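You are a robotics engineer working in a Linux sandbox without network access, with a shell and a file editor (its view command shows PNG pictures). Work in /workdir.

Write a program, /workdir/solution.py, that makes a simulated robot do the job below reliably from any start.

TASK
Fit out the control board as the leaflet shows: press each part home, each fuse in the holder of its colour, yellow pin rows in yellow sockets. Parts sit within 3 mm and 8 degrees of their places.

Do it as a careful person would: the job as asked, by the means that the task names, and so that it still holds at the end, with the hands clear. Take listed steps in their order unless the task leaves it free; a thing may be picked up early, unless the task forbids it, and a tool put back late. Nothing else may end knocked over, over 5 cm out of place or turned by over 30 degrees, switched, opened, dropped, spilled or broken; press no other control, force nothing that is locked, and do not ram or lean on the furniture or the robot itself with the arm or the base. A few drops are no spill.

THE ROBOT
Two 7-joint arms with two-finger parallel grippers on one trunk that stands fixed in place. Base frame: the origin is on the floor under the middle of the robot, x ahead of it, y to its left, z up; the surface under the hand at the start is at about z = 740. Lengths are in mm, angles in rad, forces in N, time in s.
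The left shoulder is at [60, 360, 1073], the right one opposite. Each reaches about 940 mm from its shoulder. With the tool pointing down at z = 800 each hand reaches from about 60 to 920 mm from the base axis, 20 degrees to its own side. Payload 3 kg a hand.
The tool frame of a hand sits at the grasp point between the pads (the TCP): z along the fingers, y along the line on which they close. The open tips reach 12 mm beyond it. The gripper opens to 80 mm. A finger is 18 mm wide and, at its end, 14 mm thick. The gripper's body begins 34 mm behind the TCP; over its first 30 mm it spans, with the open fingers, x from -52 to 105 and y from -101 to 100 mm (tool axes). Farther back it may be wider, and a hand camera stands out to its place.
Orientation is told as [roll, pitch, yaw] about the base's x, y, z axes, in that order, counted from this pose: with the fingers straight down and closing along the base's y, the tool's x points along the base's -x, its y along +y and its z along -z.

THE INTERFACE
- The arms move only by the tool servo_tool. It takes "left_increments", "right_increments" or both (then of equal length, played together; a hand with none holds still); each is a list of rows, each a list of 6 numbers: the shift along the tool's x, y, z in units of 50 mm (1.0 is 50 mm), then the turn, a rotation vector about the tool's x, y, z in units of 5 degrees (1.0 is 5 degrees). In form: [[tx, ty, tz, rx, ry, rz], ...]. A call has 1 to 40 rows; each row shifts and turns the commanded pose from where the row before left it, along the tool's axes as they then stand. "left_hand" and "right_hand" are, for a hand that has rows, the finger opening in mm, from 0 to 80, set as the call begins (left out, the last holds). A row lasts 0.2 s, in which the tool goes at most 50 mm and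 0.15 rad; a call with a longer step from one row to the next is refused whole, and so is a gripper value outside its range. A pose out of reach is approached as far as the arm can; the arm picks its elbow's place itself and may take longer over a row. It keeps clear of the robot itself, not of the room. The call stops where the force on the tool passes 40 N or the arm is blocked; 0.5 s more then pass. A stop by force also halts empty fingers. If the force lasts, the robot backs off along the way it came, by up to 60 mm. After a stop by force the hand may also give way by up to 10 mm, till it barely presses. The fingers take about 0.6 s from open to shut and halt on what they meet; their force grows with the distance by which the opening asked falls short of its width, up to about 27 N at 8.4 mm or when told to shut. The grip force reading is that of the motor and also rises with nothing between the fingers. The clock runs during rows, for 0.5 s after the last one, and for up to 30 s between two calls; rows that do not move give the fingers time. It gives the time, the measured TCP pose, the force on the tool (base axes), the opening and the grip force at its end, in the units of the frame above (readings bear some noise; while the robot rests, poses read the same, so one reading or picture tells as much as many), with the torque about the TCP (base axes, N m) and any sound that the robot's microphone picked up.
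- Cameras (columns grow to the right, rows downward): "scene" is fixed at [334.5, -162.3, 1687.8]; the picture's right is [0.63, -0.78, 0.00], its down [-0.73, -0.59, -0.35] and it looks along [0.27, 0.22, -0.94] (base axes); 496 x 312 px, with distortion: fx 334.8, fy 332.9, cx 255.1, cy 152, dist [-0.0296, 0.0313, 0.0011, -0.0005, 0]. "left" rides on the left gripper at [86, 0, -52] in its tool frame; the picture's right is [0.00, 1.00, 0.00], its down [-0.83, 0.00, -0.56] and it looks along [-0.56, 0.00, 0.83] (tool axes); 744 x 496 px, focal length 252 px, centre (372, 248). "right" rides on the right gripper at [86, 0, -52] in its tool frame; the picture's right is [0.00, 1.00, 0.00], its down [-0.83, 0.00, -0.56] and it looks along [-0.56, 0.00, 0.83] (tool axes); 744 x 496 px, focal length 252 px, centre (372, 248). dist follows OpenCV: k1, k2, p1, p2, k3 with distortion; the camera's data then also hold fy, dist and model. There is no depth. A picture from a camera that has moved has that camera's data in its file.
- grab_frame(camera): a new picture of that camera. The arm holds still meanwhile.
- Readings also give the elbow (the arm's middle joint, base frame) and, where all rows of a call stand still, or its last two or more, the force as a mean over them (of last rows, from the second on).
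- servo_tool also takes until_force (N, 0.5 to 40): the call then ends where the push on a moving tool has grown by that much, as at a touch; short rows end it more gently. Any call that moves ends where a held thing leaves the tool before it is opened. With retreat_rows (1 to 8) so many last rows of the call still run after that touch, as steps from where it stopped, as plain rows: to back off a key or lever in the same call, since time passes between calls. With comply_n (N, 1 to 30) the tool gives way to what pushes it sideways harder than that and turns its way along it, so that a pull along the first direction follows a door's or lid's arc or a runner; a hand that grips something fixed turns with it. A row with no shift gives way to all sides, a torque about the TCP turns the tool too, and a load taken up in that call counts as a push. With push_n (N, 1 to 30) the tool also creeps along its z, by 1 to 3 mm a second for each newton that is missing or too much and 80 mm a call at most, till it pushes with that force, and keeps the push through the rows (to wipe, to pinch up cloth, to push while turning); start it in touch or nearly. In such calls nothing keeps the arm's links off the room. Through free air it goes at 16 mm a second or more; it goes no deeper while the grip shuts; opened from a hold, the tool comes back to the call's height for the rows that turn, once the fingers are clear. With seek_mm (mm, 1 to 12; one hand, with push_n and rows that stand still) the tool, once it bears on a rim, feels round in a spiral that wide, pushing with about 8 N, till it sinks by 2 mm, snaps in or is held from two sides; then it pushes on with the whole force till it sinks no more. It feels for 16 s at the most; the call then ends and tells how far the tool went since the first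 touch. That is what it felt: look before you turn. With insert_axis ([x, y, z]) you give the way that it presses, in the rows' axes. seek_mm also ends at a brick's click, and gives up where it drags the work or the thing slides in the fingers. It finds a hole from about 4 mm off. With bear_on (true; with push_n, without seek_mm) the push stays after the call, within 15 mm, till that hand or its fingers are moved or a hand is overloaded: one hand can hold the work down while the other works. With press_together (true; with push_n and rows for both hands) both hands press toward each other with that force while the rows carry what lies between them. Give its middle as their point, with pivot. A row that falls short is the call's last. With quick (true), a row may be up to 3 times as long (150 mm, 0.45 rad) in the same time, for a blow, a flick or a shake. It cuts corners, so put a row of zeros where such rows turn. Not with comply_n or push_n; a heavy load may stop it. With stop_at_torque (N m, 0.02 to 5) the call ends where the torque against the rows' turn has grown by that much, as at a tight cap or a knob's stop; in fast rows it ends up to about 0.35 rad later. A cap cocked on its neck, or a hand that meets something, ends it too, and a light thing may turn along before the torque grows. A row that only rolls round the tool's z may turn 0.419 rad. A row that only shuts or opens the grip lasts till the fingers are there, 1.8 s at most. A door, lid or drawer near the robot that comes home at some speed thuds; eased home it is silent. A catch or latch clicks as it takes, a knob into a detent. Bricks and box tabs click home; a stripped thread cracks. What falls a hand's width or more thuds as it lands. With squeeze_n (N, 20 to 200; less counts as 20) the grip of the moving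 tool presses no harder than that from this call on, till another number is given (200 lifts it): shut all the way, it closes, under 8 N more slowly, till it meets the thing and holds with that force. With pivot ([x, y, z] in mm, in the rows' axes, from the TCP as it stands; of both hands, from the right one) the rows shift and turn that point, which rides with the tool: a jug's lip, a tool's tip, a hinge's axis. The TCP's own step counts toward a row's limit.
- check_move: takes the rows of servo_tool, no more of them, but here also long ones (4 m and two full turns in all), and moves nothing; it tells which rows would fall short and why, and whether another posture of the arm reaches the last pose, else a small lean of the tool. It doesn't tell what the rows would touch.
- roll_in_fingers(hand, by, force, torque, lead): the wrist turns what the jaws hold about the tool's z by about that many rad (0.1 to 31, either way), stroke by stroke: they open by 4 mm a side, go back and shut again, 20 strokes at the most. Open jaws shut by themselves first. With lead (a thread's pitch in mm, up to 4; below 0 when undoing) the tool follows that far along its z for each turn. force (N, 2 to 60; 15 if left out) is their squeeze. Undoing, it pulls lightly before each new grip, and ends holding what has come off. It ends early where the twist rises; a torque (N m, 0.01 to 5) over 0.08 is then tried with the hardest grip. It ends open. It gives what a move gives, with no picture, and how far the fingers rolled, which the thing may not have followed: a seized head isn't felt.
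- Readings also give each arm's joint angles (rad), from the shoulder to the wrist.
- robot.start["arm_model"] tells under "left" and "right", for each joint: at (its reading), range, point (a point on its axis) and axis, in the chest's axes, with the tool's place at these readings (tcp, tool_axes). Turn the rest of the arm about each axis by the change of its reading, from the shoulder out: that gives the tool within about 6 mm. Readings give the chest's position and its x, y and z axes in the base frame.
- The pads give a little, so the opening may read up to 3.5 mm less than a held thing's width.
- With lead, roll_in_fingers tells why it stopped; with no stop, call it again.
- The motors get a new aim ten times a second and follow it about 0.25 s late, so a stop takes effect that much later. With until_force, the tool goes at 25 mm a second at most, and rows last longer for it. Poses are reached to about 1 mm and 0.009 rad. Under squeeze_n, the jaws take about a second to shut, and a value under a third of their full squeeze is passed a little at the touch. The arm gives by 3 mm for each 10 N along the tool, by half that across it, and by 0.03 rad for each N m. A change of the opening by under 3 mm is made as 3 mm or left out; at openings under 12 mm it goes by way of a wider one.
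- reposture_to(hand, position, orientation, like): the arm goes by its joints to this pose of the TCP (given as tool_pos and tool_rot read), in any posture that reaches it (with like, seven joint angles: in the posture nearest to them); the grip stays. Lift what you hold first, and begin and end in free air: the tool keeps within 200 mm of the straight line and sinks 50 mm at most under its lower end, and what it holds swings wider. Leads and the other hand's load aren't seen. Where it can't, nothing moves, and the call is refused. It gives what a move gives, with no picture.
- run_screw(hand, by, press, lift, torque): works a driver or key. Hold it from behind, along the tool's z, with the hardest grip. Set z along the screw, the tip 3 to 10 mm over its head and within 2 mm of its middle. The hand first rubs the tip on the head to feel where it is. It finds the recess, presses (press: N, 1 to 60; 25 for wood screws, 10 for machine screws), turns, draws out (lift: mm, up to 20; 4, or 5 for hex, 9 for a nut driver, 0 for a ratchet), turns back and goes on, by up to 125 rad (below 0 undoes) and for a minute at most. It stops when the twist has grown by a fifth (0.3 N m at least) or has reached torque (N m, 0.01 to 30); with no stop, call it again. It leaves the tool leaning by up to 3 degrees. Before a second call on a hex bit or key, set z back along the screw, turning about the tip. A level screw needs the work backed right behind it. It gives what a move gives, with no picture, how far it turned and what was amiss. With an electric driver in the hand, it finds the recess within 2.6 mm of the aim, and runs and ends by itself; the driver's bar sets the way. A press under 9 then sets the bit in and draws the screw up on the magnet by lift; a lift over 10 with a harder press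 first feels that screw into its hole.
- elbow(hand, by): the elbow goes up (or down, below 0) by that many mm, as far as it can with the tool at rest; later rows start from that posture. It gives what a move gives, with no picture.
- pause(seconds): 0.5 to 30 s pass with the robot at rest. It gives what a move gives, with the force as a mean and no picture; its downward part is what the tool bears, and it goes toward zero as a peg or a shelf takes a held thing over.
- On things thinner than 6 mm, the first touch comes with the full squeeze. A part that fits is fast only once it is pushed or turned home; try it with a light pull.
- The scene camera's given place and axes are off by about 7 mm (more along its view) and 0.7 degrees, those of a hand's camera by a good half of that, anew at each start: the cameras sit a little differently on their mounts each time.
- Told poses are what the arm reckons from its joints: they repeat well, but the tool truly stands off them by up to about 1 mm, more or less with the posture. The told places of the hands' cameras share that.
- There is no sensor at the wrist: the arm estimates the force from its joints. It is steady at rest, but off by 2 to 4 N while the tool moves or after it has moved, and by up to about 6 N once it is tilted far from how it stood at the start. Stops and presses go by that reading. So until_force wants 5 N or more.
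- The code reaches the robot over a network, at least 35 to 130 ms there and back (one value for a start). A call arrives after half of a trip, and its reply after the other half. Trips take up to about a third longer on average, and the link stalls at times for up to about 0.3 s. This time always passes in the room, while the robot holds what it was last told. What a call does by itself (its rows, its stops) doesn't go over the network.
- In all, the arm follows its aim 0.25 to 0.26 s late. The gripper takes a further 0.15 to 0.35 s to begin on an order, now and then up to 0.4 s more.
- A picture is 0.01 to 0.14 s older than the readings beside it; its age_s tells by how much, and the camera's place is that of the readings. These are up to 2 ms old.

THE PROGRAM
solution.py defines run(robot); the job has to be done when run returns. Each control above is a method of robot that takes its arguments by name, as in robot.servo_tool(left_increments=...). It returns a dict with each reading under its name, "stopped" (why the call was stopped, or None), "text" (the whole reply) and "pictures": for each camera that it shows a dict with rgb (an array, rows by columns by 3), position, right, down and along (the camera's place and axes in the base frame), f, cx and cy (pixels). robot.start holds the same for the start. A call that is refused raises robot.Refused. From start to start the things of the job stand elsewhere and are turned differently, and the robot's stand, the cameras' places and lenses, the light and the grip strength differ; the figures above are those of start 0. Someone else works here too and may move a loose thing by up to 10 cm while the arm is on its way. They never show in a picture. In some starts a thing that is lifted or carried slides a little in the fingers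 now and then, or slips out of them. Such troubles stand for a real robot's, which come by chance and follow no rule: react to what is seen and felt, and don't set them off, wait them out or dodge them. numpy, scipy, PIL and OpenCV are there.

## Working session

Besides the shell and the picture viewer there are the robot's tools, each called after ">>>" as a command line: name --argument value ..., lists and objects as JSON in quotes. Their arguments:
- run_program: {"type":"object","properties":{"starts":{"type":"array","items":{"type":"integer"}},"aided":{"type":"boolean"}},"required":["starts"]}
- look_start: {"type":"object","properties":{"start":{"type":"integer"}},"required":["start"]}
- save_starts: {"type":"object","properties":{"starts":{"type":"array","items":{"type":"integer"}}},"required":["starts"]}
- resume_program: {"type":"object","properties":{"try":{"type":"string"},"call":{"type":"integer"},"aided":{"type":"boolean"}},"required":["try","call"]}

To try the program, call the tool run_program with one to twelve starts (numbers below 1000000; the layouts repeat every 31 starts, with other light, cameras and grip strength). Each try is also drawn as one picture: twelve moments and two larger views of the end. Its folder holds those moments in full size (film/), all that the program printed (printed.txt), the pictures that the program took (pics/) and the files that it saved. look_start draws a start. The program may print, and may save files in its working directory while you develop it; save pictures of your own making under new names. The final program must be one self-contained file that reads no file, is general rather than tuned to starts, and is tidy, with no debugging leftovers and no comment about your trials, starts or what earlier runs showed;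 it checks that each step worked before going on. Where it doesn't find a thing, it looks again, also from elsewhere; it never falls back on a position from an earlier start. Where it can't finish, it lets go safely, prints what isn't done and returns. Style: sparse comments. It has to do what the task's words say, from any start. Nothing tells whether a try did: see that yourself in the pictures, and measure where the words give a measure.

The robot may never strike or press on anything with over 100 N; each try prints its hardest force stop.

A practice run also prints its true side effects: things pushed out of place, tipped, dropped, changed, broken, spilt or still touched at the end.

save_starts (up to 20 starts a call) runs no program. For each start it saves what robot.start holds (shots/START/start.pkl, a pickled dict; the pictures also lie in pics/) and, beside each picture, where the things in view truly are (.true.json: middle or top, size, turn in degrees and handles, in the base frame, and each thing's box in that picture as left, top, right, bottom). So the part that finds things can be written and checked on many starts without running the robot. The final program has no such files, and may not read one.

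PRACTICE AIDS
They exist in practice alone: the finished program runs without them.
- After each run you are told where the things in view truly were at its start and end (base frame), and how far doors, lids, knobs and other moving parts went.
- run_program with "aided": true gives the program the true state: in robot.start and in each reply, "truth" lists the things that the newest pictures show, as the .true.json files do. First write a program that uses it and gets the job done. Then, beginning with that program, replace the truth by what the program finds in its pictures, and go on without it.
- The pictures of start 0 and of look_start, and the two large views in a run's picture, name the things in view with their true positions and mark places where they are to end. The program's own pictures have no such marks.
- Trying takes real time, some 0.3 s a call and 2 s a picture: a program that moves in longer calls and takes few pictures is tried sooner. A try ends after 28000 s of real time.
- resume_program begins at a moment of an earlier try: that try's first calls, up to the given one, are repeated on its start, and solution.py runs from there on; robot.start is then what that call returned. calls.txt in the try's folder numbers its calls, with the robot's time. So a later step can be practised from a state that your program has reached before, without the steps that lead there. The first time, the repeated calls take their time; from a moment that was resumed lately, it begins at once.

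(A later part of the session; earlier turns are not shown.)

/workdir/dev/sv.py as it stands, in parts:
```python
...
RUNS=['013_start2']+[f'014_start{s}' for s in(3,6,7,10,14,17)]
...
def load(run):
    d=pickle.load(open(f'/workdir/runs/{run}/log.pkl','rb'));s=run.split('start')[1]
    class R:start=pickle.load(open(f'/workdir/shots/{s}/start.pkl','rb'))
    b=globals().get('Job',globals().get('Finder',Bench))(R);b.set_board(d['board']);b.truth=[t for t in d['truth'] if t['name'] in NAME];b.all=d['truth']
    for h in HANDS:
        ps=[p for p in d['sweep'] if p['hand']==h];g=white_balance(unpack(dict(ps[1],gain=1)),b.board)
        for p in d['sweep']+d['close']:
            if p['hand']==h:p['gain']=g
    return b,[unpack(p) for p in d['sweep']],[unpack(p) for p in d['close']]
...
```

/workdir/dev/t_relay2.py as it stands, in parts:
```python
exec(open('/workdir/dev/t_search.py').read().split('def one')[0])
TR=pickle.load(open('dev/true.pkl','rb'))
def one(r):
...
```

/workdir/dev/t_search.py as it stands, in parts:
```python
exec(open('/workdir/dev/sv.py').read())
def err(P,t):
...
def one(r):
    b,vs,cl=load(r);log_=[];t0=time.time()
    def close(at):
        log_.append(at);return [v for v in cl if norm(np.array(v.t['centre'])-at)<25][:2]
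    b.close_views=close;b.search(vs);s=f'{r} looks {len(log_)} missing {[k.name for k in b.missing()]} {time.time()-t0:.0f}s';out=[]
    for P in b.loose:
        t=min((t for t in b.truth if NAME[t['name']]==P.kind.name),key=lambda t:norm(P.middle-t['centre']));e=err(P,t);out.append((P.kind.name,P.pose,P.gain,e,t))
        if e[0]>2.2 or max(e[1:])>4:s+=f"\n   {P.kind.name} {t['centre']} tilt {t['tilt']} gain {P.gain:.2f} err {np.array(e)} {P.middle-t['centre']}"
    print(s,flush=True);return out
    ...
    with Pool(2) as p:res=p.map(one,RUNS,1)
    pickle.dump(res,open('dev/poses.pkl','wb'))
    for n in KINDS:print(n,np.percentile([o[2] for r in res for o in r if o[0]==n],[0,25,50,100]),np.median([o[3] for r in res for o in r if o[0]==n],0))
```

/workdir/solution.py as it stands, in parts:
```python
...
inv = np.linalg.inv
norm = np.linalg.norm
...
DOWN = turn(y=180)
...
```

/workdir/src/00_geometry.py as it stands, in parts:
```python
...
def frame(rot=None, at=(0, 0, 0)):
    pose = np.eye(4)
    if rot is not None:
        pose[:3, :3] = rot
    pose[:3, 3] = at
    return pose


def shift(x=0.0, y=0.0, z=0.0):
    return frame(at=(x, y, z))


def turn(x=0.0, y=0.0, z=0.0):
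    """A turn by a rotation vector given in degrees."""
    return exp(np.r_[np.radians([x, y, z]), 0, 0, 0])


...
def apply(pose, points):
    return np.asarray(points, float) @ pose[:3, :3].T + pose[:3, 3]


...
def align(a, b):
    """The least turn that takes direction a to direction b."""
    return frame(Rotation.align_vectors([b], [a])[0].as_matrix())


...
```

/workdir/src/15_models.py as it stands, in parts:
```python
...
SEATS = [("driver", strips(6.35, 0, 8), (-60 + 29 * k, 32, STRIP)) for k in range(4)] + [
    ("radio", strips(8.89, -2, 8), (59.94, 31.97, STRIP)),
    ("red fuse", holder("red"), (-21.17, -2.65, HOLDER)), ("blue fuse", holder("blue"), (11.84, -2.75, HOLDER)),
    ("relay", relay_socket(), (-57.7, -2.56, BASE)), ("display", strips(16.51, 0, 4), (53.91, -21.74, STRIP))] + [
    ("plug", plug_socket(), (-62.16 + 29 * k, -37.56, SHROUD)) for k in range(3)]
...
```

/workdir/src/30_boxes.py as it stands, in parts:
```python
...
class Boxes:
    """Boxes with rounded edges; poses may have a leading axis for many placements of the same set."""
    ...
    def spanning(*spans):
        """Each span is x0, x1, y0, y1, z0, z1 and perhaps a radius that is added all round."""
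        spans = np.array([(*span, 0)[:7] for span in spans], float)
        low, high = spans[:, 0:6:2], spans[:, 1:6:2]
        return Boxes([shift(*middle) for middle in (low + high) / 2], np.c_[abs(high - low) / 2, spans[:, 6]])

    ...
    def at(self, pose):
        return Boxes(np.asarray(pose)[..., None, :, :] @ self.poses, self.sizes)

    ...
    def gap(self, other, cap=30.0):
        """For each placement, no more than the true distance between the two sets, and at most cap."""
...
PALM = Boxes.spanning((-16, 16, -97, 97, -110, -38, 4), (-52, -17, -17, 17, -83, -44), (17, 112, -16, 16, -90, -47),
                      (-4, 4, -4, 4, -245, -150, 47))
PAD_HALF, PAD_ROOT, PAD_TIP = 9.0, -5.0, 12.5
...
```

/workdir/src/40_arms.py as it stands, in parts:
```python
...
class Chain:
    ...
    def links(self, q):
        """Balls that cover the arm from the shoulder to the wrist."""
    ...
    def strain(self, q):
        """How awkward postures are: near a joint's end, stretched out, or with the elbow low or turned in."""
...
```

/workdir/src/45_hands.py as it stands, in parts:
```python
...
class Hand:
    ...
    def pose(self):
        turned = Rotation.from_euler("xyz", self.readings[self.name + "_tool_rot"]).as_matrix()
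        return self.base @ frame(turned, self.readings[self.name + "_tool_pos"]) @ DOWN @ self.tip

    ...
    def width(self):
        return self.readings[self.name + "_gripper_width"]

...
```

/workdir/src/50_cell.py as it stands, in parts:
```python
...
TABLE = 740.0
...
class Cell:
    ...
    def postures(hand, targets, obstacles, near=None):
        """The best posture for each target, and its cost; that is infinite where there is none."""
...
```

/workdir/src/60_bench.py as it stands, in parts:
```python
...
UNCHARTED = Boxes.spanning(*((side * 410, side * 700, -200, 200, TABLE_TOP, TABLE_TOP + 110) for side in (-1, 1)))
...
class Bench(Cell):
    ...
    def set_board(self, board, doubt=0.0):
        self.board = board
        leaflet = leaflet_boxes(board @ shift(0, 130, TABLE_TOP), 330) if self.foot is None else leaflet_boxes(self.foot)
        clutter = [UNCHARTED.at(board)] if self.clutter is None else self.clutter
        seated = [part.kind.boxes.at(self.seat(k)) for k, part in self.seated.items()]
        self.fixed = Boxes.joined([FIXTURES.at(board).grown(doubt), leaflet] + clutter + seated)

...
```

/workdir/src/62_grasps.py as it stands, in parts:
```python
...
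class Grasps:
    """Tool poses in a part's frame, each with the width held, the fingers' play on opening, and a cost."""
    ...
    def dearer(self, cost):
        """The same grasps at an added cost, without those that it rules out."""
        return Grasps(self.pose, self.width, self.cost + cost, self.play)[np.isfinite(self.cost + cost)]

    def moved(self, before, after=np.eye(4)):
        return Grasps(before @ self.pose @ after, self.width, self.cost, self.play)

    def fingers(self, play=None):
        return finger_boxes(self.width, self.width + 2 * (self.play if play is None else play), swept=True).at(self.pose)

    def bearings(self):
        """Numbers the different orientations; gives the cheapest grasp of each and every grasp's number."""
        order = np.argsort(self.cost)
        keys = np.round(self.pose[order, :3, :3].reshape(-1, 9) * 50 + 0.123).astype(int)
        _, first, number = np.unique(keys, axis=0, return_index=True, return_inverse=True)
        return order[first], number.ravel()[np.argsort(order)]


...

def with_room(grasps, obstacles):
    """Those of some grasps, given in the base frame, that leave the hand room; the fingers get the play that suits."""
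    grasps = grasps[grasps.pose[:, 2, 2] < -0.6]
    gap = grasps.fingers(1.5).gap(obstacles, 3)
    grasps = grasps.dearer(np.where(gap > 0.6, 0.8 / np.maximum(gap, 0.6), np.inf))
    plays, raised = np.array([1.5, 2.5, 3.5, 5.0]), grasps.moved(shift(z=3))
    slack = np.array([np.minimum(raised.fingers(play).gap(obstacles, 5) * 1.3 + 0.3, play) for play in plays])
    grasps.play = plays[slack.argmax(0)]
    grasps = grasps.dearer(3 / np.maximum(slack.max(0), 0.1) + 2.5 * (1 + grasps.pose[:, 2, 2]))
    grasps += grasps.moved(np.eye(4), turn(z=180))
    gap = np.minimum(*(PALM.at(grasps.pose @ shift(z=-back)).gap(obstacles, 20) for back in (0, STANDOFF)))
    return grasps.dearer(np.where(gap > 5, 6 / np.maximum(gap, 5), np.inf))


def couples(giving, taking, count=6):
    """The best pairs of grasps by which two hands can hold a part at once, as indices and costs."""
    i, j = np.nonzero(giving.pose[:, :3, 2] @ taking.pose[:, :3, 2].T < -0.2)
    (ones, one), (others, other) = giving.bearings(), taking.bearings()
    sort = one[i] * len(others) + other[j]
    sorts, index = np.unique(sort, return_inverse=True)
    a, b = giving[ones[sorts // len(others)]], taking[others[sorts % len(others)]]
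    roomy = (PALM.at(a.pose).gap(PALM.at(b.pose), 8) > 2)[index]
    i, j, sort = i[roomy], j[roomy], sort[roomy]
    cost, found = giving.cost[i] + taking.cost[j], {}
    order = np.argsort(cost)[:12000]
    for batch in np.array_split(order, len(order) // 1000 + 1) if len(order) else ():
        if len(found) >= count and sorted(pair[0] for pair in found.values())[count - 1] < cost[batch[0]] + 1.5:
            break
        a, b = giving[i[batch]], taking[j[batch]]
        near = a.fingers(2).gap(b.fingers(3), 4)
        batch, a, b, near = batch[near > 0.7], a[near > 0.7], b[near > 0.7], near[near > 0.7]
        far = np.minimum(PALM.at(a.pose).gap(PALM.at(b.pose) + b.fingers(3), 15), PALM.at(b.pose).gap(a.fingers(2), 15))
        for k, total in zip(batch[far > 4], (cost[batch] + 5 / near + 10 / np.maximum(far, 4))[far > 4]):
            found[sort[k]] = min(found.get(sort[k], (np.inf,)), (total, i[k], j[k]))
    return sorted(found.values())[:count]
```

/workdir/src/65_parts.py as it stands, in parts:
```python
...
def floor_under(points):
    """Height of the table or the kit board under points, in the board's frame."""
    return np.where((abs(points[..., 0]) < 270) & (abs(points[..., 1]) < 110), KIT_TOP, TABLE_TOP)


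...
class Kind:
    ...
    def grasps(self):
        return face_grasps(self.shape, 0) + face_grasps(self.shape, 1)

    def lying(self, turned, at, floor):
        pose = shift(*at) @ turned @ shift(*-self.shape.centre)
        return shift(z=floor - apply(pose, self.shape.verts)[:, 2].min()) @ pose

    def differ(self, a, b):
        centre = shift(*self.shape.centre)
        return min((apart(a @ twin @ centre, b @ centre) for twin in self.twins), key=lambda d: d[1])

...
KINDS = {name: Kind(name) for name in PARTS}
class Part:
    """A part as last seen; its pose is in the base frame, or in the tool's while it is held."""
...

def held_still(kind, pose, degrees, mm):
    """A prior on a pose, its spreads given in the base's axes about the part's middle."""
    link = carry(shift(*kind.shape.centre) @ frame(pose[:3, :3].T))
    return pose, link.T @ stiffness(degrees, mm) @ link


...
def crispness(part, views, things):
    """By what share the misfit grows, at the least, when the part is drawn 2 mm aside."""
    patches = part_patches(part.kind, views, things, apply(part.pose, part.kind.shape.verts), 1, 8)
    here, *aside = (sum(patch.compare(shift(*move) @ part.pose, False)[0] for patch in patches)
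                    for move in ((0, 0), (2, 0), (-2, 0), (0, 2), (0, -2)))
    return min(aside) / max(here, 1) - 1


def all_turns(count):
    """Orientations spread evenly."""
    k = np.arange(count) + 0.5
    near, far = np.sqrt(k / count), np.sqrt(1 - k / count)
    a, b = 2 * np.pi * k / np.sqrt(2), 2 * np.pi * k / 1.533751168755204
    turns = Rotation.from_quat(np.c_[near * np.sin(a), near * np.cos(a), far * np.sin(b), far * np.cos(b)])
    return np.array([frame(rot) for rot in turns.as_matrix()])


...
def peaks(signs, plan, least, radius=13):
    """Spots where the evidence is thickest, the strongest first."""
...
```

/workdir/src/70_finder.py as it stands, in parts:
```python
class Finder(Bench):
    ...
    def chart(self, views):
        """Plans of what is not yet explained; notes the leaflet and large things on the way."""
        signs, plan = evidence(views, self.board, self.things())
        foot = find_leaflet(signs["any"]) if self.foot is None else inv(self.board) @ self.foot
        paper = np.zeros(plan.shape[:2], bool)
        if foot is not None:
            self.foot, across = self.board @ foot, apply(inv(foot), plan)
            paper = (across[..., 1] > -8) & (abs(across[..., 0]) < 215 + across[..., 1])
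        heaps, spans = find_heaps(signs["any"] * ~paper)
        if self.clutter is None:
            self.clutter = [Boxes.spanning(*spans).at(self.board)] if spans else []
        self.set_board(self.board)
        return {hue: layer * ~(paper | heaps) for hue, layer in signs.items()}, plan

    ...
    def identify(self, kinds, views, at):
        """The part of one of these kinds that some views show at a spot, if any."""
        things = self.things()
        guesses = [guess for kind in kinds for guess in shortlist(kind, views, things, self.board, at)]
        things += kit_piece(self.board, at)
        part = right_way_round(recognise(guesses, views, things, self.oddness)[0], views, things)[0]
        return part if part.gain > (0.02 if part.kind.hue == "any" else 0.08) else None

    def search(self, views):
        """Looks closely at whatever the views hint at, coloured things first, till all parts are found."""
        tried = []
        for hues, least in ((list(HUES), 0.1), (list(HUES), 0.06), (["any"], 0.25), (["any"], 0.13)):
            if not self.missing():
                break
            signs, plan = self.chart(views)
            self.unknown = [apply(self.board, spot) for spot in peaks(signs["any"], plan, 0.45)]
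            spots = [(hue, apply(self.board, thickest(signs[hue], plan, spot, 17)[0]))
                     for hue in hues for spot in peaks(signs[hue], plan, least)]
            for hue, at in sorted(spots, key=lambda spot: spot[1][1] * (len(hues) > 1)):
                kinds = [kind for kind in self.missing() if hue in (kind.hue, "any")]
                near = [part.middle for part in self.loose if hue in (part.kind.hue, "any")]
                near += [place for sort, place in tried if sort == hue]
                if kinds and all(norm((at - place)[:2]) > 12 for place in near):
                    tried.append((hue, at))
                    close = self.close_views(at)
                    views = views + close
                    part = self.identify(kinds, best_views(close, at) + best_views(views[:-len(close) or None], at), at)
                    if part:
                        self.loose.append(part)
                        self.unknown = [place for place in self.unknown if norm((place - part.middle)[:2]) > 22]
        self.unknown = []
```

```bash
cd /workdir; export OMP_NUM_THREADS=1
python3 - <<'E'
p='src/70_finder.py';t=open(p).read()
t=t.replace('''        return part if part.gain > (0.02 if part.kind.hue == "any" else 0.08) else None
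''','''        return part if plain_to_see(part, views[:2], things) else None
''')
t=t.replace("for hue in hues for spot in peaks(signs[hue], plan, least)]","for hue in hues for spot in peaks(signs[hue], plan, least, 22 if hue == \"any\" else 13)]")
t=t.replace('''            self.clutter = [Boxes.spanning(*spans).at(self.board)] if spans else []
''','''            self.clutter = [Boxes.spanning(span).at(self.board) for span in spans]
''')
open(p,'w').write(t)
p='src/60_bench.py';t=open(p).read()
t=t.replace('''        clutter = [UNCHARTED.at(board)] if self.clutter is None else self.clutter
''','''        clutter = [UNCHARTED.at(board)] + (self.clutter or [])
''')
open(p,'w').write(t)
p='src/65_parts.py';t=open(p).read()
t=t.replace('''def all_turns(count):''','''def plain_to_see(part, views, things):
    return part.gain > 0.2 and part.kind.hue != "any" or part.gain > 0.02 and crispness(part, views, things) > 0.08


def all_turns(count):''')
open(p,'w').write(t)
p='src/62_grasps.py';t=open(p).read()
t=t.replace('''def with_room(grasps, obstacles):''','''def with_room(grasps, obstacles, both_ways=True):''').replace('''    grasps += grasps.moved(np.eye(4), turn(z=180))
''','''    if both_ways:
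        grasps += grasps.moved(np.eye(4), turn(z=180))
''')
open(p,'w').write(t)
E
cat > src/75_routes.py <<'E'


# ---------------------------------------------------------------- planning a part's way to its seat

HANDOVER, DETOUR = 2.0, 40.0


class Planner(Finder):
    """Chooses grasps, and places for the hands to meet."""

    def within_reach(self, hand, grasps, obstacles):
        if not len(grasps):
            return grasps
        first, number = grasps.bearings()
        return grasps.dearer(self.postures(hand, grasps.pose[first], obstacles)[1][number])

    def at_seat(self, hand, grasps, k, both_ways=False):
        """Those of some grasps, in the part's frame, with which a hand can put the part into a seat."""
        obstacles, found = self.scenery(), grasps[:0]
        for twin in KINDS[SEATS[k][0]].twins:
            seat = self.seat(k) @ twin
            roomy = with_room(grasps.moved(seat), obstacles, both_ways)
            found += self.within_reach(hand, roomy.dearer(6 * (1 + roomy.pose[:, 2, 2])), obstacles).moved(inv(seat))
        return found

    def routes(self, part, k, ends):
        """Ways to pick a part up, as (cost, hand, grasp); the cost counts in what follows."""
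        obstacles, ways = self.scenery(part), []
        roomy = with_room(part.kind.grasps.moved(part.pose), obstacles)
        for hand in self.hands:
            picks = self.within_reach(hand, roomy, obstacles).moved(inv(part.pose))
            if not len(picks):
                continue
            ways.append((picks.cost.min() + DETOUR, hand, picks[picks.cost.argmin()]))
            direct = self.at_seat(hand, picks, k)
            if len(direct):
                same = abs(picks.pose - direct.pose[direct.cost.argmin()]).max((1, 2)).argmin()
                ways.append((direct.cost.min(), hand, picks[same]))
            ways += [(cost + HANDOVER, hand, picks[i]) for cost, i, _ in couples(picks, ends[hand.other], 2)]
        return sorted(ways, key=lambda way: way[0])

    def meetings(self, hand, links, costs):
        """Places for both hands, the best first, with the other tool at one of some poses in this tool's frame.

        Each is the pose's number, this tool's pose and the two postures."""
        spots = [(x, y, TABLE + z) for x, y in ((440, 0), (500, 0), (470, 70), (470, -70)) for z in (70, 120, 180, 240)]
        turns = [turn(z=yaw) @ turn(x=tip) @ turn(y=roll)
                 for yaw, tip, roll in product((-35, 0, 35), (-25, 0, 25), range(0, 360, 30))]
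        places = np.array([shift(*spot) @ turned for spot in spots for turned in turns])
        tools = np.concatenate([places @ align((0, 0, 1) - link[:3, 2], (0, -hand.side, 0)) for link in links])
        number = np.repeat(np.arange(len(links)), len(places))
        others, scenery = tools @ np.array(links)[number], self.scenery()
        rise = np.maximum(tools[:, 2, 2], others[:, 2, 2])
        cost = np.array(costs)[number] + (tools[:, 2, 3] - TABLE) / 80 + np.maximum(rise, -0.2)
        hint = cost + np.random.default_rng(0).random(len(cost)) * 3
        keep = np.flatnonzero(rise < 0.3)
        keep = keep[np.argsort(hint[keep])[:900]]
        keep = keep[(PALM.at(tools[keep]) + PALM.at(others[keep])).gap(scenery) > 25][:120]
        if not len(keep):
            return []
        mine, effort = self.postures(hand, tools[keep], scenery)
        its, more = self.postures(hand.other, others[keep], scenery)
        arms = hand.chain.links(mine), hand.other.chain.links(its)
        room = np.minimum((arms[0] + PALM.at(tools[keep])).gap(arms[1]), arms[0].gap(PALM.at(others[keep])))
        total = np.where(room > 20, cost[keep] + effort + more, np.inf)
        return [(number[keep[n]], tools[keep[n]], mine[n], its[n]) for n in np.argsort(total)[:4] if total[n] < np.inf]
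E
cat > dev/t_route.py <<'E'
exec(open('/workdir/dev/sv.py').read().replace("globals().get('Finder',Bench)","Planner"))
res=pickle.load(open('dev/poses.pkl','rb'));TR=pickle.load(open('dev/true.pkl','rb'))
def one(r):
    i=RUNS.index(r);b,vs,cl=load(r);b.chart(vs);b.loose=[Part(KINDS[x[0]],x[1]) for x in (res[i] if 'found' in sys.argv else TR[i])];s=r
    for k,(name,_,_) in enumerate(SEATS):
        t0=time.time();ends={h:b.at_seat(h,KINDS[name].grasps,k,True) for h in b.hands}
        W=sorted([(w,P) for P in b.loose if P.kind.name==name for w in b.routes(P,k,ends)[:1]],key=lambda x:x[0][0])
        P=W[0][1] if W else [P for P in b.loose if P.kind.name==name][0]
        s+=f"\n {k:2} {name:9} {apply(inv(b.board),P.middle).round()} tilt {np.degrees(np.arccos(P.pose[2,2])):3.0f} ends {[round(float(e.cost.min(initial=99)),1) for e in ends.values()]}"
        b.loose.remove(P)
        if W:
            c,h,g=W[0][0];s+=f" {c:4.1f} {h.name[0]} w{g.width:.0f} p{g.play} lean {np.degrees(np.arccos(-(P.pose@g.pose)[2,2])):.0f}"
            G=Grasps(g.pose[None],g.width[None],0);d=b.at_seat(h,G,k);C=couples(G,ends[h.other])
            if len(d):s+=f" direct {d.cost.min():.1f}"
            if C:
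                e=ends[h.other];M=b.meetings(h,[inv(g.pose)@e.pose[j] for _,_,j in C],[c for c,_,_ in C])
                if M:n,T,q,q2=M[0];j=C[n][2];s+=f" pass {C[n][0]:.1f} w{e.width[j]:.0f} ang {np.degrees(np.arccos(g.pose[:3,2]@e.pose[j,:3,2])):.0f} lean {np.degrees(np.arccos(-e.pose[j,2,2])):.0f} z{T[2,3]-740:.0f} st {h.chain.strain(q[None])[0]:.1f} {h.other.chain.strain(q2[None])[0]:.1f}"
                else:s+=' NO MEETING'
        else:s+=' NO PICK'
        s+=f" {time.time()-t0:.0f}s";b.seated[k]=P;b.set_board(b.board)
    print(s,flush=True)
with Pool(2) as p:p.map(one,RUNS,1)
E
time python3 dev/t_search.py | grep -v '^   [^r]' ; time timeout 300 python3 dev/t_route.py found
```

```text
014_start3 looks 12 missing [] 49s
013_start2 looks 13 missing [] 59s
014_start6 looks 12 missing [] 48s
014_start7 looks 12 missing [] 48s
014_start10 looks 13 missing [] 49s
   radio [796.0, 184.0, 747.0] tilt 180 gain 0.50 err [2.58 1.01 0.96] [-2.21  1.1  -0.74]
014_start14 looks 13 missing [] 55s
   radio [778.0, 201.0, 747.0] tilt 0 gain 0.58 err [0.97 6.74 3.11] [ 0.14  0.96 -0.  ]
014_start17 looks 12 missing [] 44s
   radio [859.0, -200.0, 747.0] tilt 180 gain 0.57 err [1.36 6.61 0.85] [-0.71  0.78 -0.86]
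driver [0.21 0.46 0.54 0.72] [0.78 0.45 0.  ]
radio [0.2  0.46 0.57 0.65] [1.36 1.01 0.32]
red fuse [0.7  0.79 0.81 0.9 ] [1.02 1.7  0.72]
blue fuse [0.48 0.63 0.73 0.81] [0.9  1.24 0.21]
relay [0.19 0.35 0.37 0.68] [0.68 0.19 0.67]
display [0.42 0.58 0.62 0.91] [1.21 0.52 0.62]
plug [0.67 0.78 0.83 0.89] [0.85 1.45 0.29]
013_start2
  0 driver    [-319.   25.  -19.] tilt 106 ends [3.0, 3.9] 12.9 l w20 p5.0 lean 1 pass 6.6 w9 ang 104 lean 15 z120 st 0.0 0.0 3s
  1 driver    [-127.  107.   -5.] tilt 105 ends [3.4, 3.4] 13.6 l w20 p5.0 lean 1 pass 6.3 w14 ang 105 lean 0 z70 st 0.0 0.0 2s
  2 driver    [-170.   91.   -5.] tilt 105 ends [3.4, 3.4] 15.3 l w20 p5.0 lean 1 pass 8.9 w9 ang 105 lean 0 z120 st 0.0 0.0 2s
  3 driver    [-210.   -6.   -5.] tilt 106 ends [3.4, 3.4] 18.2 l w20 p5.0 lean 1 pass 6.1 w14 ang 105 lean 0 z120 st 0.0 0.0 2s
  4 radio     [-32.  98.  -6.] tilt   1 ends [4.3, 4.0]  9.1 l w14 p5.0 lean 1 direct 2.5 1s
  5 red fuse  [-78. 137. -25.] tilt  86 ends [2.9, 2.9] 49.5 l w19 p5.0 lean 4 3s
  6 blue fuse [204.  -3. -10.] tilt  89 ends [2.9, 2.9] 44.5 r w19 p5.0 lean 1 2s
  7 relay     [284.  69. -19.] tilt  90 ends [2.8, 2.8] NO PICK 2s
  8 display   [-241.  110.  -13.] tilt  26 ends [3.6, 3.5]  8.4 l w26 p5.0 lean 11 direct 2.5 1s
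  9 plug      [316.  16. -21.] tilt  89 ends [3.0, 3.4] 13.9 r w15 p5.0 lean 16 pass 7.1 w15 ang 105 lean 0 z70 st 0.0 0.0 3s
 10 plug      [241.  92.  -6.] tilt  88 ends [2.9, 2.9] 12.9 r w15 p5.0 lean 17 pass 5.7 w12 ang 105 lean 0 z120 st 0.0 0.0 2s
 11 plug      [279.  38. -15.] tilt 143 ends [2.9, 2.9] 44.4 r w15 p3.5 lean 7 2s
014_start3
  0 driver    [-253.    9.   -5.] tilt 105 ends [3.1, 4.8] 13.9 l w20 p5.0 lean 0 pass 6.8 w9 ang 104 lean 15 z120 st 0.0 0.0 2s
  1 driver    [-213.   24.   -5.] tilt 105 ends [3.5, 4.5] 14.1 l w20 p5.0 lean 0 pass 7.0 w9 ang 104 lean 15 z120 st 0.0 0.0 2s
  2 driver    [-22. 133. -17.] tilt 107 ends [3.8, 4.0] NO PICK 1s
  3 driver    [-262.  151.  -19.] tilt 105 ends [4.2, 3.6] NO PICK 1s
  4 radio     [-247.   71.   -3.] tilt   9 ends [5.7, 4.0]  9.8 l w25 p5.0 lean 9 direct 4.6 1s
  5 red fuse  [155. 127. -24.] tilt  90 ends [3.0, 3.1] NO PICK 3s
  6 blue fuse [201. -55. -11.] tilt  86 ends [3.0, 2.9] 47.1 r w19 p5.0 lean 4 2s
  7 relay     [ -63. -107.   -5.] tilt  89 ends [2.9, 3.3] 10.9 r w23 p5.0 lean 16 pass 5.0 w15 ang 105 lean 0 z120 st 0.0 0.0 4s
  8 display   [ -5. 101.  -5.] tilt   0 ends [3.8, 3.5] 12.6 r w37 p5.0 lean 15 direct 2.4 2s
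  9 plug      [293.  37. -20.] tilt  89 ends [3.1, 3.6] 13.4 r w15 p5.0 lean 1 pass 6.1 w15 ang 105 lean 15 z70 st 0.0 0.2 3s
 10 plug      [237.  59.  -6.] tilt  90 ends [3.0, 2.9] 12.8 r w15 p5.0 lean 15 pass 5.8 w12 ang 105 lean 0 z120 st 0.0 0.0 2s
 11 plug      [ 118. -108.   -7.] tilt  89 ends [3.0, 2.9] 13.2 r w15 p5.0 lean 16 pass 6.5 w12 ang 105 lean 0 z120 st 0.0 0.0 2s
014_start6
  0 driver    [-226.  102.   -5.] tilt 106 ends [3.1, 3.0] 11.9 l w20 p5.0 lean 1 pass 6.3 w14 ang 105 lean 0 z70 st 0.0 0.0 2s
  1 driver    [-150.  154.  -19.] tilt 106 ends [3.7, 3.4] NO PICK 1s
  2 driver    [-287.   21.  -19.] tilt 105 ends [4.1, 3.4] NO PICK 1s
  3 driver    [-316.   98.  -19.] tilt 106 ends [4.6, 3.4] NO PICK 1s
  4 radio     [ 11. 158. -20.] tilt 179 ends [6.6, 4.0] NO PICK 1s
  5 red fuse  [105. 131. -25.] tilt  86 ends [2.9, 2.9] 27.8 r w19 p5.0 lean 4 pass 16.0 w19 ang 105 lean 15 z120 st 0.0 0.0 3s
  6 blue fuse [ 82. -88. -10.] tilt  90 ends [3.4, 2.9] 46.4 r w18 p5.0 lean 0 2s
  7 relay     [ -28. -104.   -5.] tilt  89 ends [2.8, 2.8] 10.6 r w23 p5.0 lean 16 pass 4.9 w23 ang 105 lean 0 z70 st 0.0 0.0 3s
  8 display   [ 54. 108. -13.] tilt  27 ends [4.9, 3.4] 10.6 r w26 p5.0 lean 12 direct 2.0 1s
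  9 plug      [-162.  -83.   -6.] tilt  88 ends [3.0, 3.0] 13.9 l w15 p5.0 lean 2 pass 6.7 w15 ang 105 lean 15 z70 st 0.0 0.0 2s
 10 plug      [309.  22. -20.] tilt  88 ends [2.9, 2.9] 13.7 r w15 p5.0 lean 17 pass 6.4 w12 ang 105 lean 0 z120 st 0.0 0.0 2s
 11 plug      [284.  67. -20.] tilt  88 ends [2.9, 2.9] NO PICK 1s
014_start7
  0 driver    [-48.  85.  -5.] tilt 105 ends [3.1, 7.0] 16.8 l w20 p5.0 lean 0 pass 9.0 w9 ang 103 lean 30 z120 st 0.0 0.0 2s
  1 driver    [-165.   46.   -5.] tilt 105 ends [3.5, 5.7] 20.0 l w20 p1.5 lean 1 pass 8.4 w9 ang 104 lean 15 z120 st 0.0 0.0 2s
  2 driver    [-228.   85.   -5.] tilt 106 ends [3.5, 4.7] 19.5 l w20 p5.0 lean 14 pass 7.1 w14 ang 105 lean 15 z120 st 0.0 0.0 2s
  3 driver    [ -2. 161. -17.] tilt 106 ends [3.5, 4.4] 46.8 l w16 p5.0 lean 31 1s
  4 radio     [-238.  159.  -20.] tilt   1 ends [4.5, 4.6] 44.3 l w21 p5.0 lean 16 1s
  5 red fuse  [-164.  126.  -24.] tilt  89 ends [2.9, 3.7] NO PICK 3s
  6 blue fuse [278.  -7. -25.] tilt  85 ends [2.9, 3.4] 45.6 r w19 p5.0 lean 5 2s
  7 relay     [298.  57. -15.] tilt  90 ends [2.9, 4.2] 10.6 r w15 p5.0 lean 1 pass 5.3 w15 ang 105 lean 15 z70 st 0.0 0.0 3s
  8 display   [130.  59.  -6.] tilt   2 ends [3.7, 3.6]  5.5 r w28 p5.0 lean 2 direct 1.6 1s
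  9 plug      [  95. -130.  -17.] tilt 178 ends [3.1, 4.8] 11.1 r w15 p5.0 lean 2 pass 6.0 w15 ang 180 lean 0 z120 st 0.0 0.0 3s
 10 plug      [235.  21.  -7.] tilt  90 ends [2.9, 3.6] 13.1 r w15 p5.0 lean 15 pass 5.7 w12 ang 105 lean 0 z120 st 0.0 0.0 2s
 11 plug      [141. -90.  -8.] tilt  89 ends [3.0, 3.1] 15.9 l w15 p3.5 lean 16 pass 6.6 w12 ang 105 lean 0 z120 st 0.0 0.0 2s
014_start10
  0 driver    [-218.  104.   -5.] tilt 105 ends [3.0, 4.6] 14.7 l w20 p5.0 lean 0 pass 7.5 w9 ang 104 lean 15 z120 st 0.0 0.0 3s
  1 driver    [-27.  98.  -5.] tilt 106 ends [3.4, 4.2] 15.8 l w20 p5.0 lean 1 pass 7.5 w14 ang 105 lean 0 z70 st 0.0 0.0 2s
  2 driver    [-257.   14.   -5.] tilt 105 ends [3.4, 3.9] 16.0 l w20 p5.0 lean 15 pass 9.8 w9 ang 120 lean 0 z120 st 0.0 0.0 2s
  3 driver    [-199.   11.   -5.] tilt 105 ends [3.4, 3.4] 17.5 l w20 p5.0 lean 1 pass 6.2 w14 ang 105 lean 0 z120 st 0.0 0.0 2s
  4 radio     [-124.  141.  -20.] tilt 179 ends [4.0, 4.0] 12.0 l w21 p5.0 lean 1 pass 6.0 w25 ang 180 lean 0 z180 st 0.0 0.0 1s
  5 red fuse  [115.  81. -11.] tilt  84 ends [2.9, 3.1] NO PICK 3s
  6 blue fuse [225.  34. -11.] tilt  85 ends [2.9, 2.9] 46.7 r w19 p5.0 lean 5 2s
  7 relay     [  86. -165.  -19.] tilt  90 ends [2.8, 3.3] 10.7 r w23 p5.0 lean 0 pass 5.3 w23 ang 105 lean 15 z70 st 0.0 0.0 3s
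  8 display   [-304.   54.  -20.] tilt 179 ends [3.6, 3.6] 11.2 l w26 p5.0 lean 1 pass 5.5 w28 ang 180 lean 0 z180 st 0.0 0.0 2s
  9 plug      [ 217. -127.  -15.] tilt 180 ends [3.0, 4.1] 11.3 r w15 p5.0 lean 0 pass 6.0 w15 ang 180 lean 0 z120 st 0.0 0.0 3s
 10 plug      [300. -61. -20.] tilt  88 ends [2.9, 3.1] 14.3 r w15 p2.5 lean 17 pass 5.7 w12 ang 105 lean 0 z120 st 0.0 0.0 2s
 11 plug      [207. -58.  -6.] tilt  89 ends [2.9, 2.9] 45.5 r w15 p5.0 lean 2 1s
014_start14
  0 driver    [-199.   53.   -5.] tilt 105 ends [3.1, 4.6] 13.9 l w20 p3.5 lean 0 pass 7.5 w9 ang 104 lean 15 z120 st 0.0 0.0 3s
  1 driver    [-308.   60.  -19.] tilt 105 ends [3.5, 4.2] 13.9 l w20 p5.0 lean 1 pass 7.5 w14 ang 105 lean 0 z70 st 0.0 0.0 3s
  2 driver    [ 11. 105.  -5.] tilt 106 ends [3.5, 3.8] 14.6 l w20 p5.0 lean 1 pass 6.7 w14 ang 105 lean 0 z70 st 0.0 0.0 2s
  3 driver    [-133.   25.   -6.] tilt 107 ends [3.5, 3.4] 16.0 l w20 p5.0 lean 13 pass 9.3 w9 ang 120 lean 0 z120 st 0.0 0.0 2s
  4 radio     [-142.  123.  -20.] tilt   7 ends [4.1, 4.0]  6.6 l w25 p5.0 lean 7 direct 2.1 1s
  5 red fuse  [-61.  90. -10.] tilt  88 ends [3.0, 3.1] 46.0 l w19 p2.5 lean 2 3s
  6 blue fuse [ 153. -122.  -17.] tilt  89 ends [3.0, 2.9] 14.1 r w5 p5.0 lean 1 pass 6.7 w5 ang 105 lean 15 z120 st 0.0 0.0 3s
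  7 relay     [110. -94.  -5.] tilt  90 ends [2.9, 3.3] 12.1 r w23 p3.5 lean 15 pass 6.1 w15 ang 105 lean 0 z120 st 0.0 0.0 3s
  8 display   [-210.  127.  -20.] tilt   2 ends [3.7, 3.5]  5.5 l w28 p5.0 lean 2 direct 1.7 1s
  9 plug      [162.  42.  -6.] tilt  88 ends [3.1, 4.1] 13.3 r w15 p5.0 lean 2 pass 7.1 w15 ang 105 lean 15 z70 st 0.0 0.0 3s
 10 plug      [200. -88.  -6.] tilt  88 ends [3.0, 3.1] 13.0 r w15 p5.0 lean 17 pass 5.8 w12 ang 105 lean 0 z120 st 0.0 0.0 3s
 11 plug      [283.  41. -20.] tilt  88 ends [3.0, 2.9] 43.5 r w15 p5.0 lean 2 2s
014_start17
  0 driver    [-282.   25.  -15.] tilt   4 ends [3.2, 4.0]  5.3 l w14 p5.0 lean 4 direct 1.8 2s
  1 driver    [135.  16.  -5.] tilt 105 ends [4.0, 3.7] 13.2 r w20 p5.0 lean 1 pass 6.8 w14 ang 105 lean 0 z70 st 0.0 0.0 2s
  2 driver    [-199.  105.   -5.] tilt 105 ends [4.4, 3.5] 14.9 l w20 p5.0 lean 15 pass 7.1 w14 ang 105 lean 15 z70 st 0.0 0.0 2s
  3 driver    [-228.  146.  -19.] tilt 105 ends [4.8, 3.4] NO PICK 1s
  4 radio     [160. 153. -20.] tilt 173 ends [7.9, 4.0] NO PICK 1s
  5 red fuse  [-13.  86. -11.] tilt  85 ends [3.0, 2.9] 25.7 r w18 p5.0 lean 10 pass 13.9 w19 ang 105 lean 30 z70 st 0.0 0.0 3s
  6 blue fuse [227.  86. -11.] tilt  86 ends [3.4, 2.9] 46.8 r w19 p5.0 lean 4 2s
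  7 relay     [223. -89.  -5.] tilt  91 ends [2.9, 2.9] 10.5 r w23 p5.0 lean 14 pass 4.9 w23 ang 105 lean 0 z70 st 0.0 0.0 3s
  8 display   [ 48. 101.  -7.] tilt   1 ends [4.7, 3.6]  7.7 r w26 p5.0 lean 15 direct 1.9 2s
  9 plug      [ 317. -150.  -19.] tilt  90 ends [3.0, 3.1] 12.6 r w12 p5.0 lean 15 pass 5.9 w12 ang 105 lean 0 z120 st 0.0 0.0 3s
 10 plug      [-145.  -64.   -7.] tilt  88 ends [2.9, 2.9] 13.4 l w15 p5.0 lean 17 pass 5.7 w12 ang 105 lean 0 z120 st 0.0 0.0 2s
 11 plug      [309.  21. -20.] tilt  90 ends [2.9, 2.9] 14.3 r w15 p5.0 lean 15 pass 5.7 w12 ang 105 lean 0 z120 st 0.0 0.0 2s
real	3m10.438s
user	5m34.188s
sys	0m15.029s

real	1m49.127s
user	3m2.517s
sys	0m12.103s
```

```bash
cd /workdir; export OMP_NUM_THREADS=1; python3 - <<'E'
p='src/62_grasps.py';t=open(p).read()
t=t.replace("giving.pose[:, :3, 2] @ taking.pose[:, :3, 2].T < -0.2)","giving.pose[:, :3, 2] @ taking.pose[:, :3, 2].T < 0.06)")
a=t.index("    a, b = giving[ones[");b=t.index("    i, j, sort = i[roomy]")
t=t[:a]+'''    a, b = giving[ones[sorts // len(others)]], taking[others[sorts % len(others)]]
    roomy = (PALM.at(a.pose @ shift(z=-8)).gap(PALM.at(b.pose @ shift(z=-8)), 8) > -2)[index]
'''+t[b:]
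t=t.replace('''    order = np.argsort(cost)[:12000]
''','''    order = np.argsort(cost)[np.unique(np.geomspace(2000, len(cost) + 2000, 20000).astype(int)[1:-1]) - 2000] if len(i) else i
''')
t=t.replace('''def with_room(''','''def rough_grasps(kind, pose):
    """Grasps from above at any turn, in the base frame; they serve to carry a part, not to place it."""
    boxes = kind.boxes.at(pose)
    cube = np.array(list(product(np.linspace(-1, 1, 9), repeat=3)))
    points = np.concatenate([apply(middle, cube * size[:3]) for middle, size in zip(boxes.poses, boxes.sizes)])
    side, depth = (grid.reshape(-1, 1) for grid in np.meshgrid(np.arange(-9, 10, 3), np.arange(-18, 3, 1.0)))
    found = kind.grasps[:0]
    for yaw, lean in product(range(0, 180, 15), (0, -15, 15, -30, 30)):
        tool = shift(*apply(pose, kind.weight)) @ turn(z=yaw) @ DOWN @ turn(y=lean)
        x, y, z = apply(inv(tool), points).T
        inside = np.minimum(PAD_HALF - abs(x - side), PAD_TIP - z + depth)
        ends, spots = [], []
        for sign in (1, -1):
            ends.append(np.where(inside > -1, sign * y, -99).max(1, keepdims=True))
            touch = (inside > 1.2) & (z - depth > PAD_ROOT) & (sign * y > ends[-1] - 1.5)
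            spots.append(touch @ np.c_[x, z] / np.where(touch.any(1), touch.sum(1), np.nan)[:, None])
        width = (ends[0] + ends[1])[:, 0]
        cost = 2 + 10 * norm(spots[0] - spots[1], axis=1) / width + 0.12 * norm(spots[0] + spots[1], axis=1)
        cost += 0.1 * abs(side[:, 0]) + 0.15 * np.maximum(-6 - depth[:, 0], 0)
        poses = np.tile(tool, (len(side), 1, 1))
        poses[:, :3, 3] += np.c_[side, (ends[0] - ends[1]) / 2, depth] @ tool[:3, :3].T
        found += Grasps(poses, width, cost)[(width > 3) & (cost < 14)]
    return found


def with_room(''')
t=t.replace('''    gap = grasps.fingers(1.5).gap(obstacles, 3)
    grasps = grasps.dearer(np.where(gap > 0.6, 0.8 / np.maximum(gap, 0.6), np.inf))
''','''    gap = grasps.fingers(1.5).gap(obstacles, 3)
    grasps = grasps.dearer(np.where(gap > 0.1, 0.8 / np.maximum(gap, 0.6), np.inf))
''')
open(p,'w').write(t)
p='src/65_parts.py';t=open(p).read()
t=t.replace('''def held_still(''','''def settled(part, board):
    """The part laid exactly on the table or the kit board, if it was seen to lie about so."""
    kind, up = part.kind, part.pose[2, :3]
    floor = board[2, 3] + floor_under(apply(inv(board) @ part.pose, kind.weight))
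    rest = max(((rest @ twin)[2, :3] for rest in kind.rests for twin in kind.twins), key=lambda rest: rest @ up)
    pose = kind.lying(frame(part.pose[:3, :3]) @ align(rest, up), part.middle, floor)
    mm, degrees = kind.differ(pose, part.pose)
    flat = mm < 2.5 and degrees < 100 / kind.shape.radius ** 1.1 and kind.boxes.at(pose).gap(FLOORS.at(board)) > -1
    return Part(kind, pose, part.gain) if flat else part


def held_still(''')
open(p,'w').write(t)
p='src/75_routes.py';t=open(p).read()
t=t.replace('''        return sorted(ways, key=lambda way: way[0])
''','''        if all(cost > DETOUR + 8 for cost, _, _ in ways):
            roomy = with_room(rough_grasps(part.kind, part.pose), obstacles)
            for hand in self.hands:
                picks = self.within_reach(hand, roomy, obstacles).moved(inv(part.pose))
                ways += [(picks.cost[n] + DETOUR + 4, hand, picks[n]) for n in np.argsort(picks.cost)[:1]]
        return sorted(ways, key=lambda way: way[0])
''')
open(p,'w').write(t)
p='dev/t_route.py';t=open(p).read()
t=t.replace("b.loose=[Part(KINDS[x[0]],x[1]) for","b.loose=[settled(Part(KINDS[x[0]],x[1]),b.board) for").replace("""b.seated[k]=P""","""s=s if not W or W[0][0][0]>18 or 'fuse' in name else s[:s.rindex('\\n')];b.seated[k]=P""")
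open(p,'w').write(t)
E
python3 -c "
exec(open('dev/common.py').read())
for k in KINDS.values():print(k.name,round(k.shape.radius,1),round(100/k.shape.radius**1.1,1),[r[2,:3].round(2) for r in k.rests])"
time timeout 500 python3 dev/t_route.py found
```

```text
driver 15.8 4.8 [array([ 0.  ,  0.96, -0.27]), array([0., 0., 1.]), array([-0.,  0., -1.]), array([ 0.97,  0.  , -0.26]), array([-0.97,  0.  , -0.26]), array([-0.  , -0.96, -0.27])]
radio 16.6 4.5 [array([0.  , 0.99, 0.16]), array([0.99, 0.  , 0.11]), array([0., 0., 1.]), array([-0.  , -0.84,  0.55]), array([-0.99,  0.  ,  0.11]), array([0., 1., 0.]), array([ 0.  ,  0.99, -0.13]), array([-1.,  0.,  0.]), array([1., 0., 0.]), array([-0., -1.,  0.]), array([-0.,  0., -1.])]
red fuse 13.7 5.6 [array([0., 1., 0.]), array([-1.  ,  0.  ,  0.02]), array([-0.,  0., -1.]), array([0., 0., 1.])]
blue fuse 13.7 5.6 [array([0., 1., 0.]), array([-1.  ,  0.  ,  0.02]), array([-0.,  0., -1.]), array([0., 0., 1.])]
relay 21.2 3.5 [array([0., 1., 0.]), array([-1.,  0.,  0.]), array([-0.,  0., -1.]), array([1., 0., 0.]), array([-0., -1.,  0.]), array([0., 0., 1.])]
display 22.9 3.2 [array([0.  , 0.67, 0.74]), array([0.98, 0.  , 0.18]), array([0., 0., 1.]), array([-0.  , -0.67,  0.74]), array([-0.98,  0.  ,  0.18]), array([0., 1., 0.]), array([-0.,  0., -1.]), array([-0., -1.,  0.])]
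plug 14.2 5.4 [array([-1.,  0.,  0.]), array([-0., -1.,  0.]), array([1., 0., 0.]), array([0.  , 1.  , 0.03]), array([0., 0., 1.]), array([ 0.  ,  0.15, -0.99]), array([-0.  , -0.15, -0.99]), array([-0.,  0., -1.])]
013_start2
  3 driver    [-210.   -6.   -5.] tilt 105 ends [3.4, 3.4] 18.1 l w20 p5.0 lean 0 pass 6.8 w14 ang 90 lean 15 z70 st 0.0 0.0 2s
  5 red fuse  [-78. 137. -24.] tilt  90 ends [2.9, 2.9] 19.9 l w18 p5.0 lean 0 pass 9.6 w19 ang 90 lean 0 z70 st 0.0 0.0 4s
  6 blue fuse [204.  -3. -10.] tilt  90 ends [2.9, 2.9] 15.2 r w18 p5.0 lean 0 pass 6.1 w5 ang 90 lean 0 z120 st 0.0 0.0 3s
014_start3
  2 driver    [-262.  151.  -19.] tilt 105 ends [3.8, 4.0] 51.0 l w29 p5.0 lean 15 pass 9.6 w14 ang 112 lean 15 z120 st 0.0 0.0 5s
  3 driver    [-22. 133. -17.] tilt 106 ends [4.2, 3.6] 52.5 l w24 p5.0 lean 30 pass 11.2 w9 ang 104 lean 0 z120 st 0.0 0.0 3s
  5 red fuse  [155. 127. -24.] tilt  90 ends [3.0, 3.1] 52.4 r w21 p2.5 lean 15 pass 8.4 w19 ang 110 lean 15 z120 st 0.0 0.0 4s
  6 blue fuse [201. -55. -10.] tilt  90 ends [3.0, 2.9] 22.7 l w19 p5.0 lean 15 pass 11.1 w5 ang 103 lean 30 z120 st 0.0 0.0 3s
 11 plug      [293.  37. -20.] tilt  88 ends [3.0, 2.9] 20.1 r w15 p5.0 lean 2 pass 11.8 w12 ang 90 lean 45 z70 st 0.0 0.0 2s
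014_start7
  1 driver    [-165.   46.   -5.] tilt 105 ends [3.5, 5.7] 18.3 l w20 p1.5 lean 15 pass 9.4 w9 ang 90 lean 15 z120 st 0.0 0.0 2s
  2 driver    [-228.   85.   -5.] tilt 105 ends [3.5, 4.7] 18.9 l w20 p5.0 lean 0 pass 7.1 w14 ang 90 lean 15 z120 st 0.0 0.0 2s
  3 driver    [ -2. 161. -17.] tilt 106 ends [3.5, 4.4] 46.8 l w16 p5.0 lean 31 1s
  4 radio     [-238.  159.  -20.] tilt nan ends [4.5, 4.6] 44.3 l w21 p5.0 lean 15 1s
  5 red fuse  [-164.  126.  -24.] tilt  90 ends [2.9, 3.7] 51.6 l w23 p5.0 lean 15 pass 11.1 w19 ang 110 lean 15 z120 st 0.0 0.0 4s
  6 blue fuse [278.  -7. -25.] tilt  85 ends [2.9, 3.4] 45.6 r w19 p5.0 lean 5 2s
014_start6
  1 driver    [-287.   21.  -19.] tilt 105 ends [3.7, 3.4] 49.5 l w29 p5.0 lean 0 pass 10.0 w9 ang 105 lean 15 z70 st 0.0 0.0 5s
  2 driver    [-316.   98.  -19.] tilt 105 ends [4.1, 3.4] 50.0 l w25 p5.0 lean 0 pass 9.9 w14 ang 120 lean 15 z120 st 0.0 0.0 4s
  3 driver    [-150.  154.  -19.] tilt 105 ends [4.6, 3.4] 51.2 l w29 p5.0 lean 15 pass 10.0 w14 ang 112 lean 15 z120 st 0.0 0.0 3s
  4 radio     [ 11. 158. -20.] tilt 180 ends [6.6, 4.0] 51.5 r w30 p5.0 lean 30 pass 16.9 w25 ang 124 lean 30 z120 st 0.0 0.0 2s
  5 red fuse  [105. 131. -24.] tilt  90 ends [2.9, 2.9] 19.0 r w18 p5.0 lean nan pass 9.6 w19 ang 90 lean 0 z70 st 0.0 0.0 3s
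  6 blue fuse [ 82. -88. -10.] tilt  90 ends [3.4, 2.9] 15.6 r w18 p5.0 lean nan pass 6.7 w5 ang 90 lean 0 z120 st 0.0 0.0 3s
 11 plug      [284.  67. -20.] tilt  88 ends [2.9, 2.9] 49.3 r w26 p5.0 lean 0 2s
014_start14
  5 red fuse  [-61.  90. -10.] tilt  90 ends [3.0, 3.1] 45.8 l w19 p2.5 lean 0 3s
  6 blue fuse [ 153. -122.  -17.] tilt  89 ends [3.0, 2.9] 13.4 r w5 p5.0 lean 1 pass 6.0 w5 ang 90 lean 0 z120 st 0.0 0.0 3s
014_start10
  5 red fuse  [115.  81. -11.] tilt  84 ends [2.9, 3.1] 50.5 r w21 p5.0 lean 0 3s
  6 blue fuse [225.  34. -10.] tilt  90 ends [2.9, 2.9] 15.4 r w18 p5.0 lean nan pass 7.3 w5 ang 90 lean 0 z120 st 0.0 0.0 3s
014_start17
  3 driver    [-228.  146.  -19.] tilt 105 ends [4.8, 3.4] 52.1 l w29 p5.0 lean 15 pass 9.5 w14 ang 111 lean 15 z120 st 0.0 0.0 2s
  4 radio     [160. 153. -20.] tilt 173 ends [7.9, 4.0] 29.3 r w25 p5.0 lean 7 pass 13.8 w25 ang 165 lean 15 z120 st 0.3 0.0 1s
  5 red fuse  [-13.  86. -10.] tilt  90 ends [3.0, 2.9] 21.1 r w18 p5.0 lean 15 pass 10.1 w19 ang 90 lean 15 z70 st 0.0 0.0 3s
  6 blue fuse [227.  86. -10.] tilt  90 ends [3.4, 2.9] 15.9 r w18 p5.0 lean 0 pass 6.6 w5 ang 90 lean 0 z120 st 0.0 0.0 3s/workdir/dev/t_route.py:9: RuntimeWarning: invalid value encountered in arccos
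  s+=f"\n {k:2} {name:9} {apply(inv(b.board),P.middle).round()} tilt {np.degrees(np.arccos(P.pose[2,2])):3.0f} ends {[round(float(e.cost.min(initial=99)),1) for e in ends.values()]}"
/workdir/dev/t_route.py:12: RuntimeWarning: invalid value encountered in arccos
  c,h,g=W[0][0];s+=f" {c:4.1f} {h.name[0]} w{g.width:.0f} p{g.play} lean {np.degrees(np.arccos(-(P.pose@g.pose)[2,2])):.0f}"
/workdir/dev/t_route.py:12: RuntimeWarning: invalid value encountered in arccos
  c,h,g=W[0][0];s+=f" {c:4.1f} {h.name[0]} w{g.width:.0f} p{g.play} lean {np.degrees(np.arccos(-(P.pose@g.pose)[2,2])):.0f}"
/workdir/dev/t_route.py:9: RuntimeWarning: invalid value encountered in arccos
  s+=f"\n {k:2} {name:9} {apply(inv(b.board),P.middle).round()} tilt {np.degrees(np.arccos(P.pose[2,2])):3.0f} ends {[round(float(e.cost.min(initial=99)),1) for e in ends.values()]}"

real	2m19.850s
user	3m49.143s
sys	0m14.773s
```

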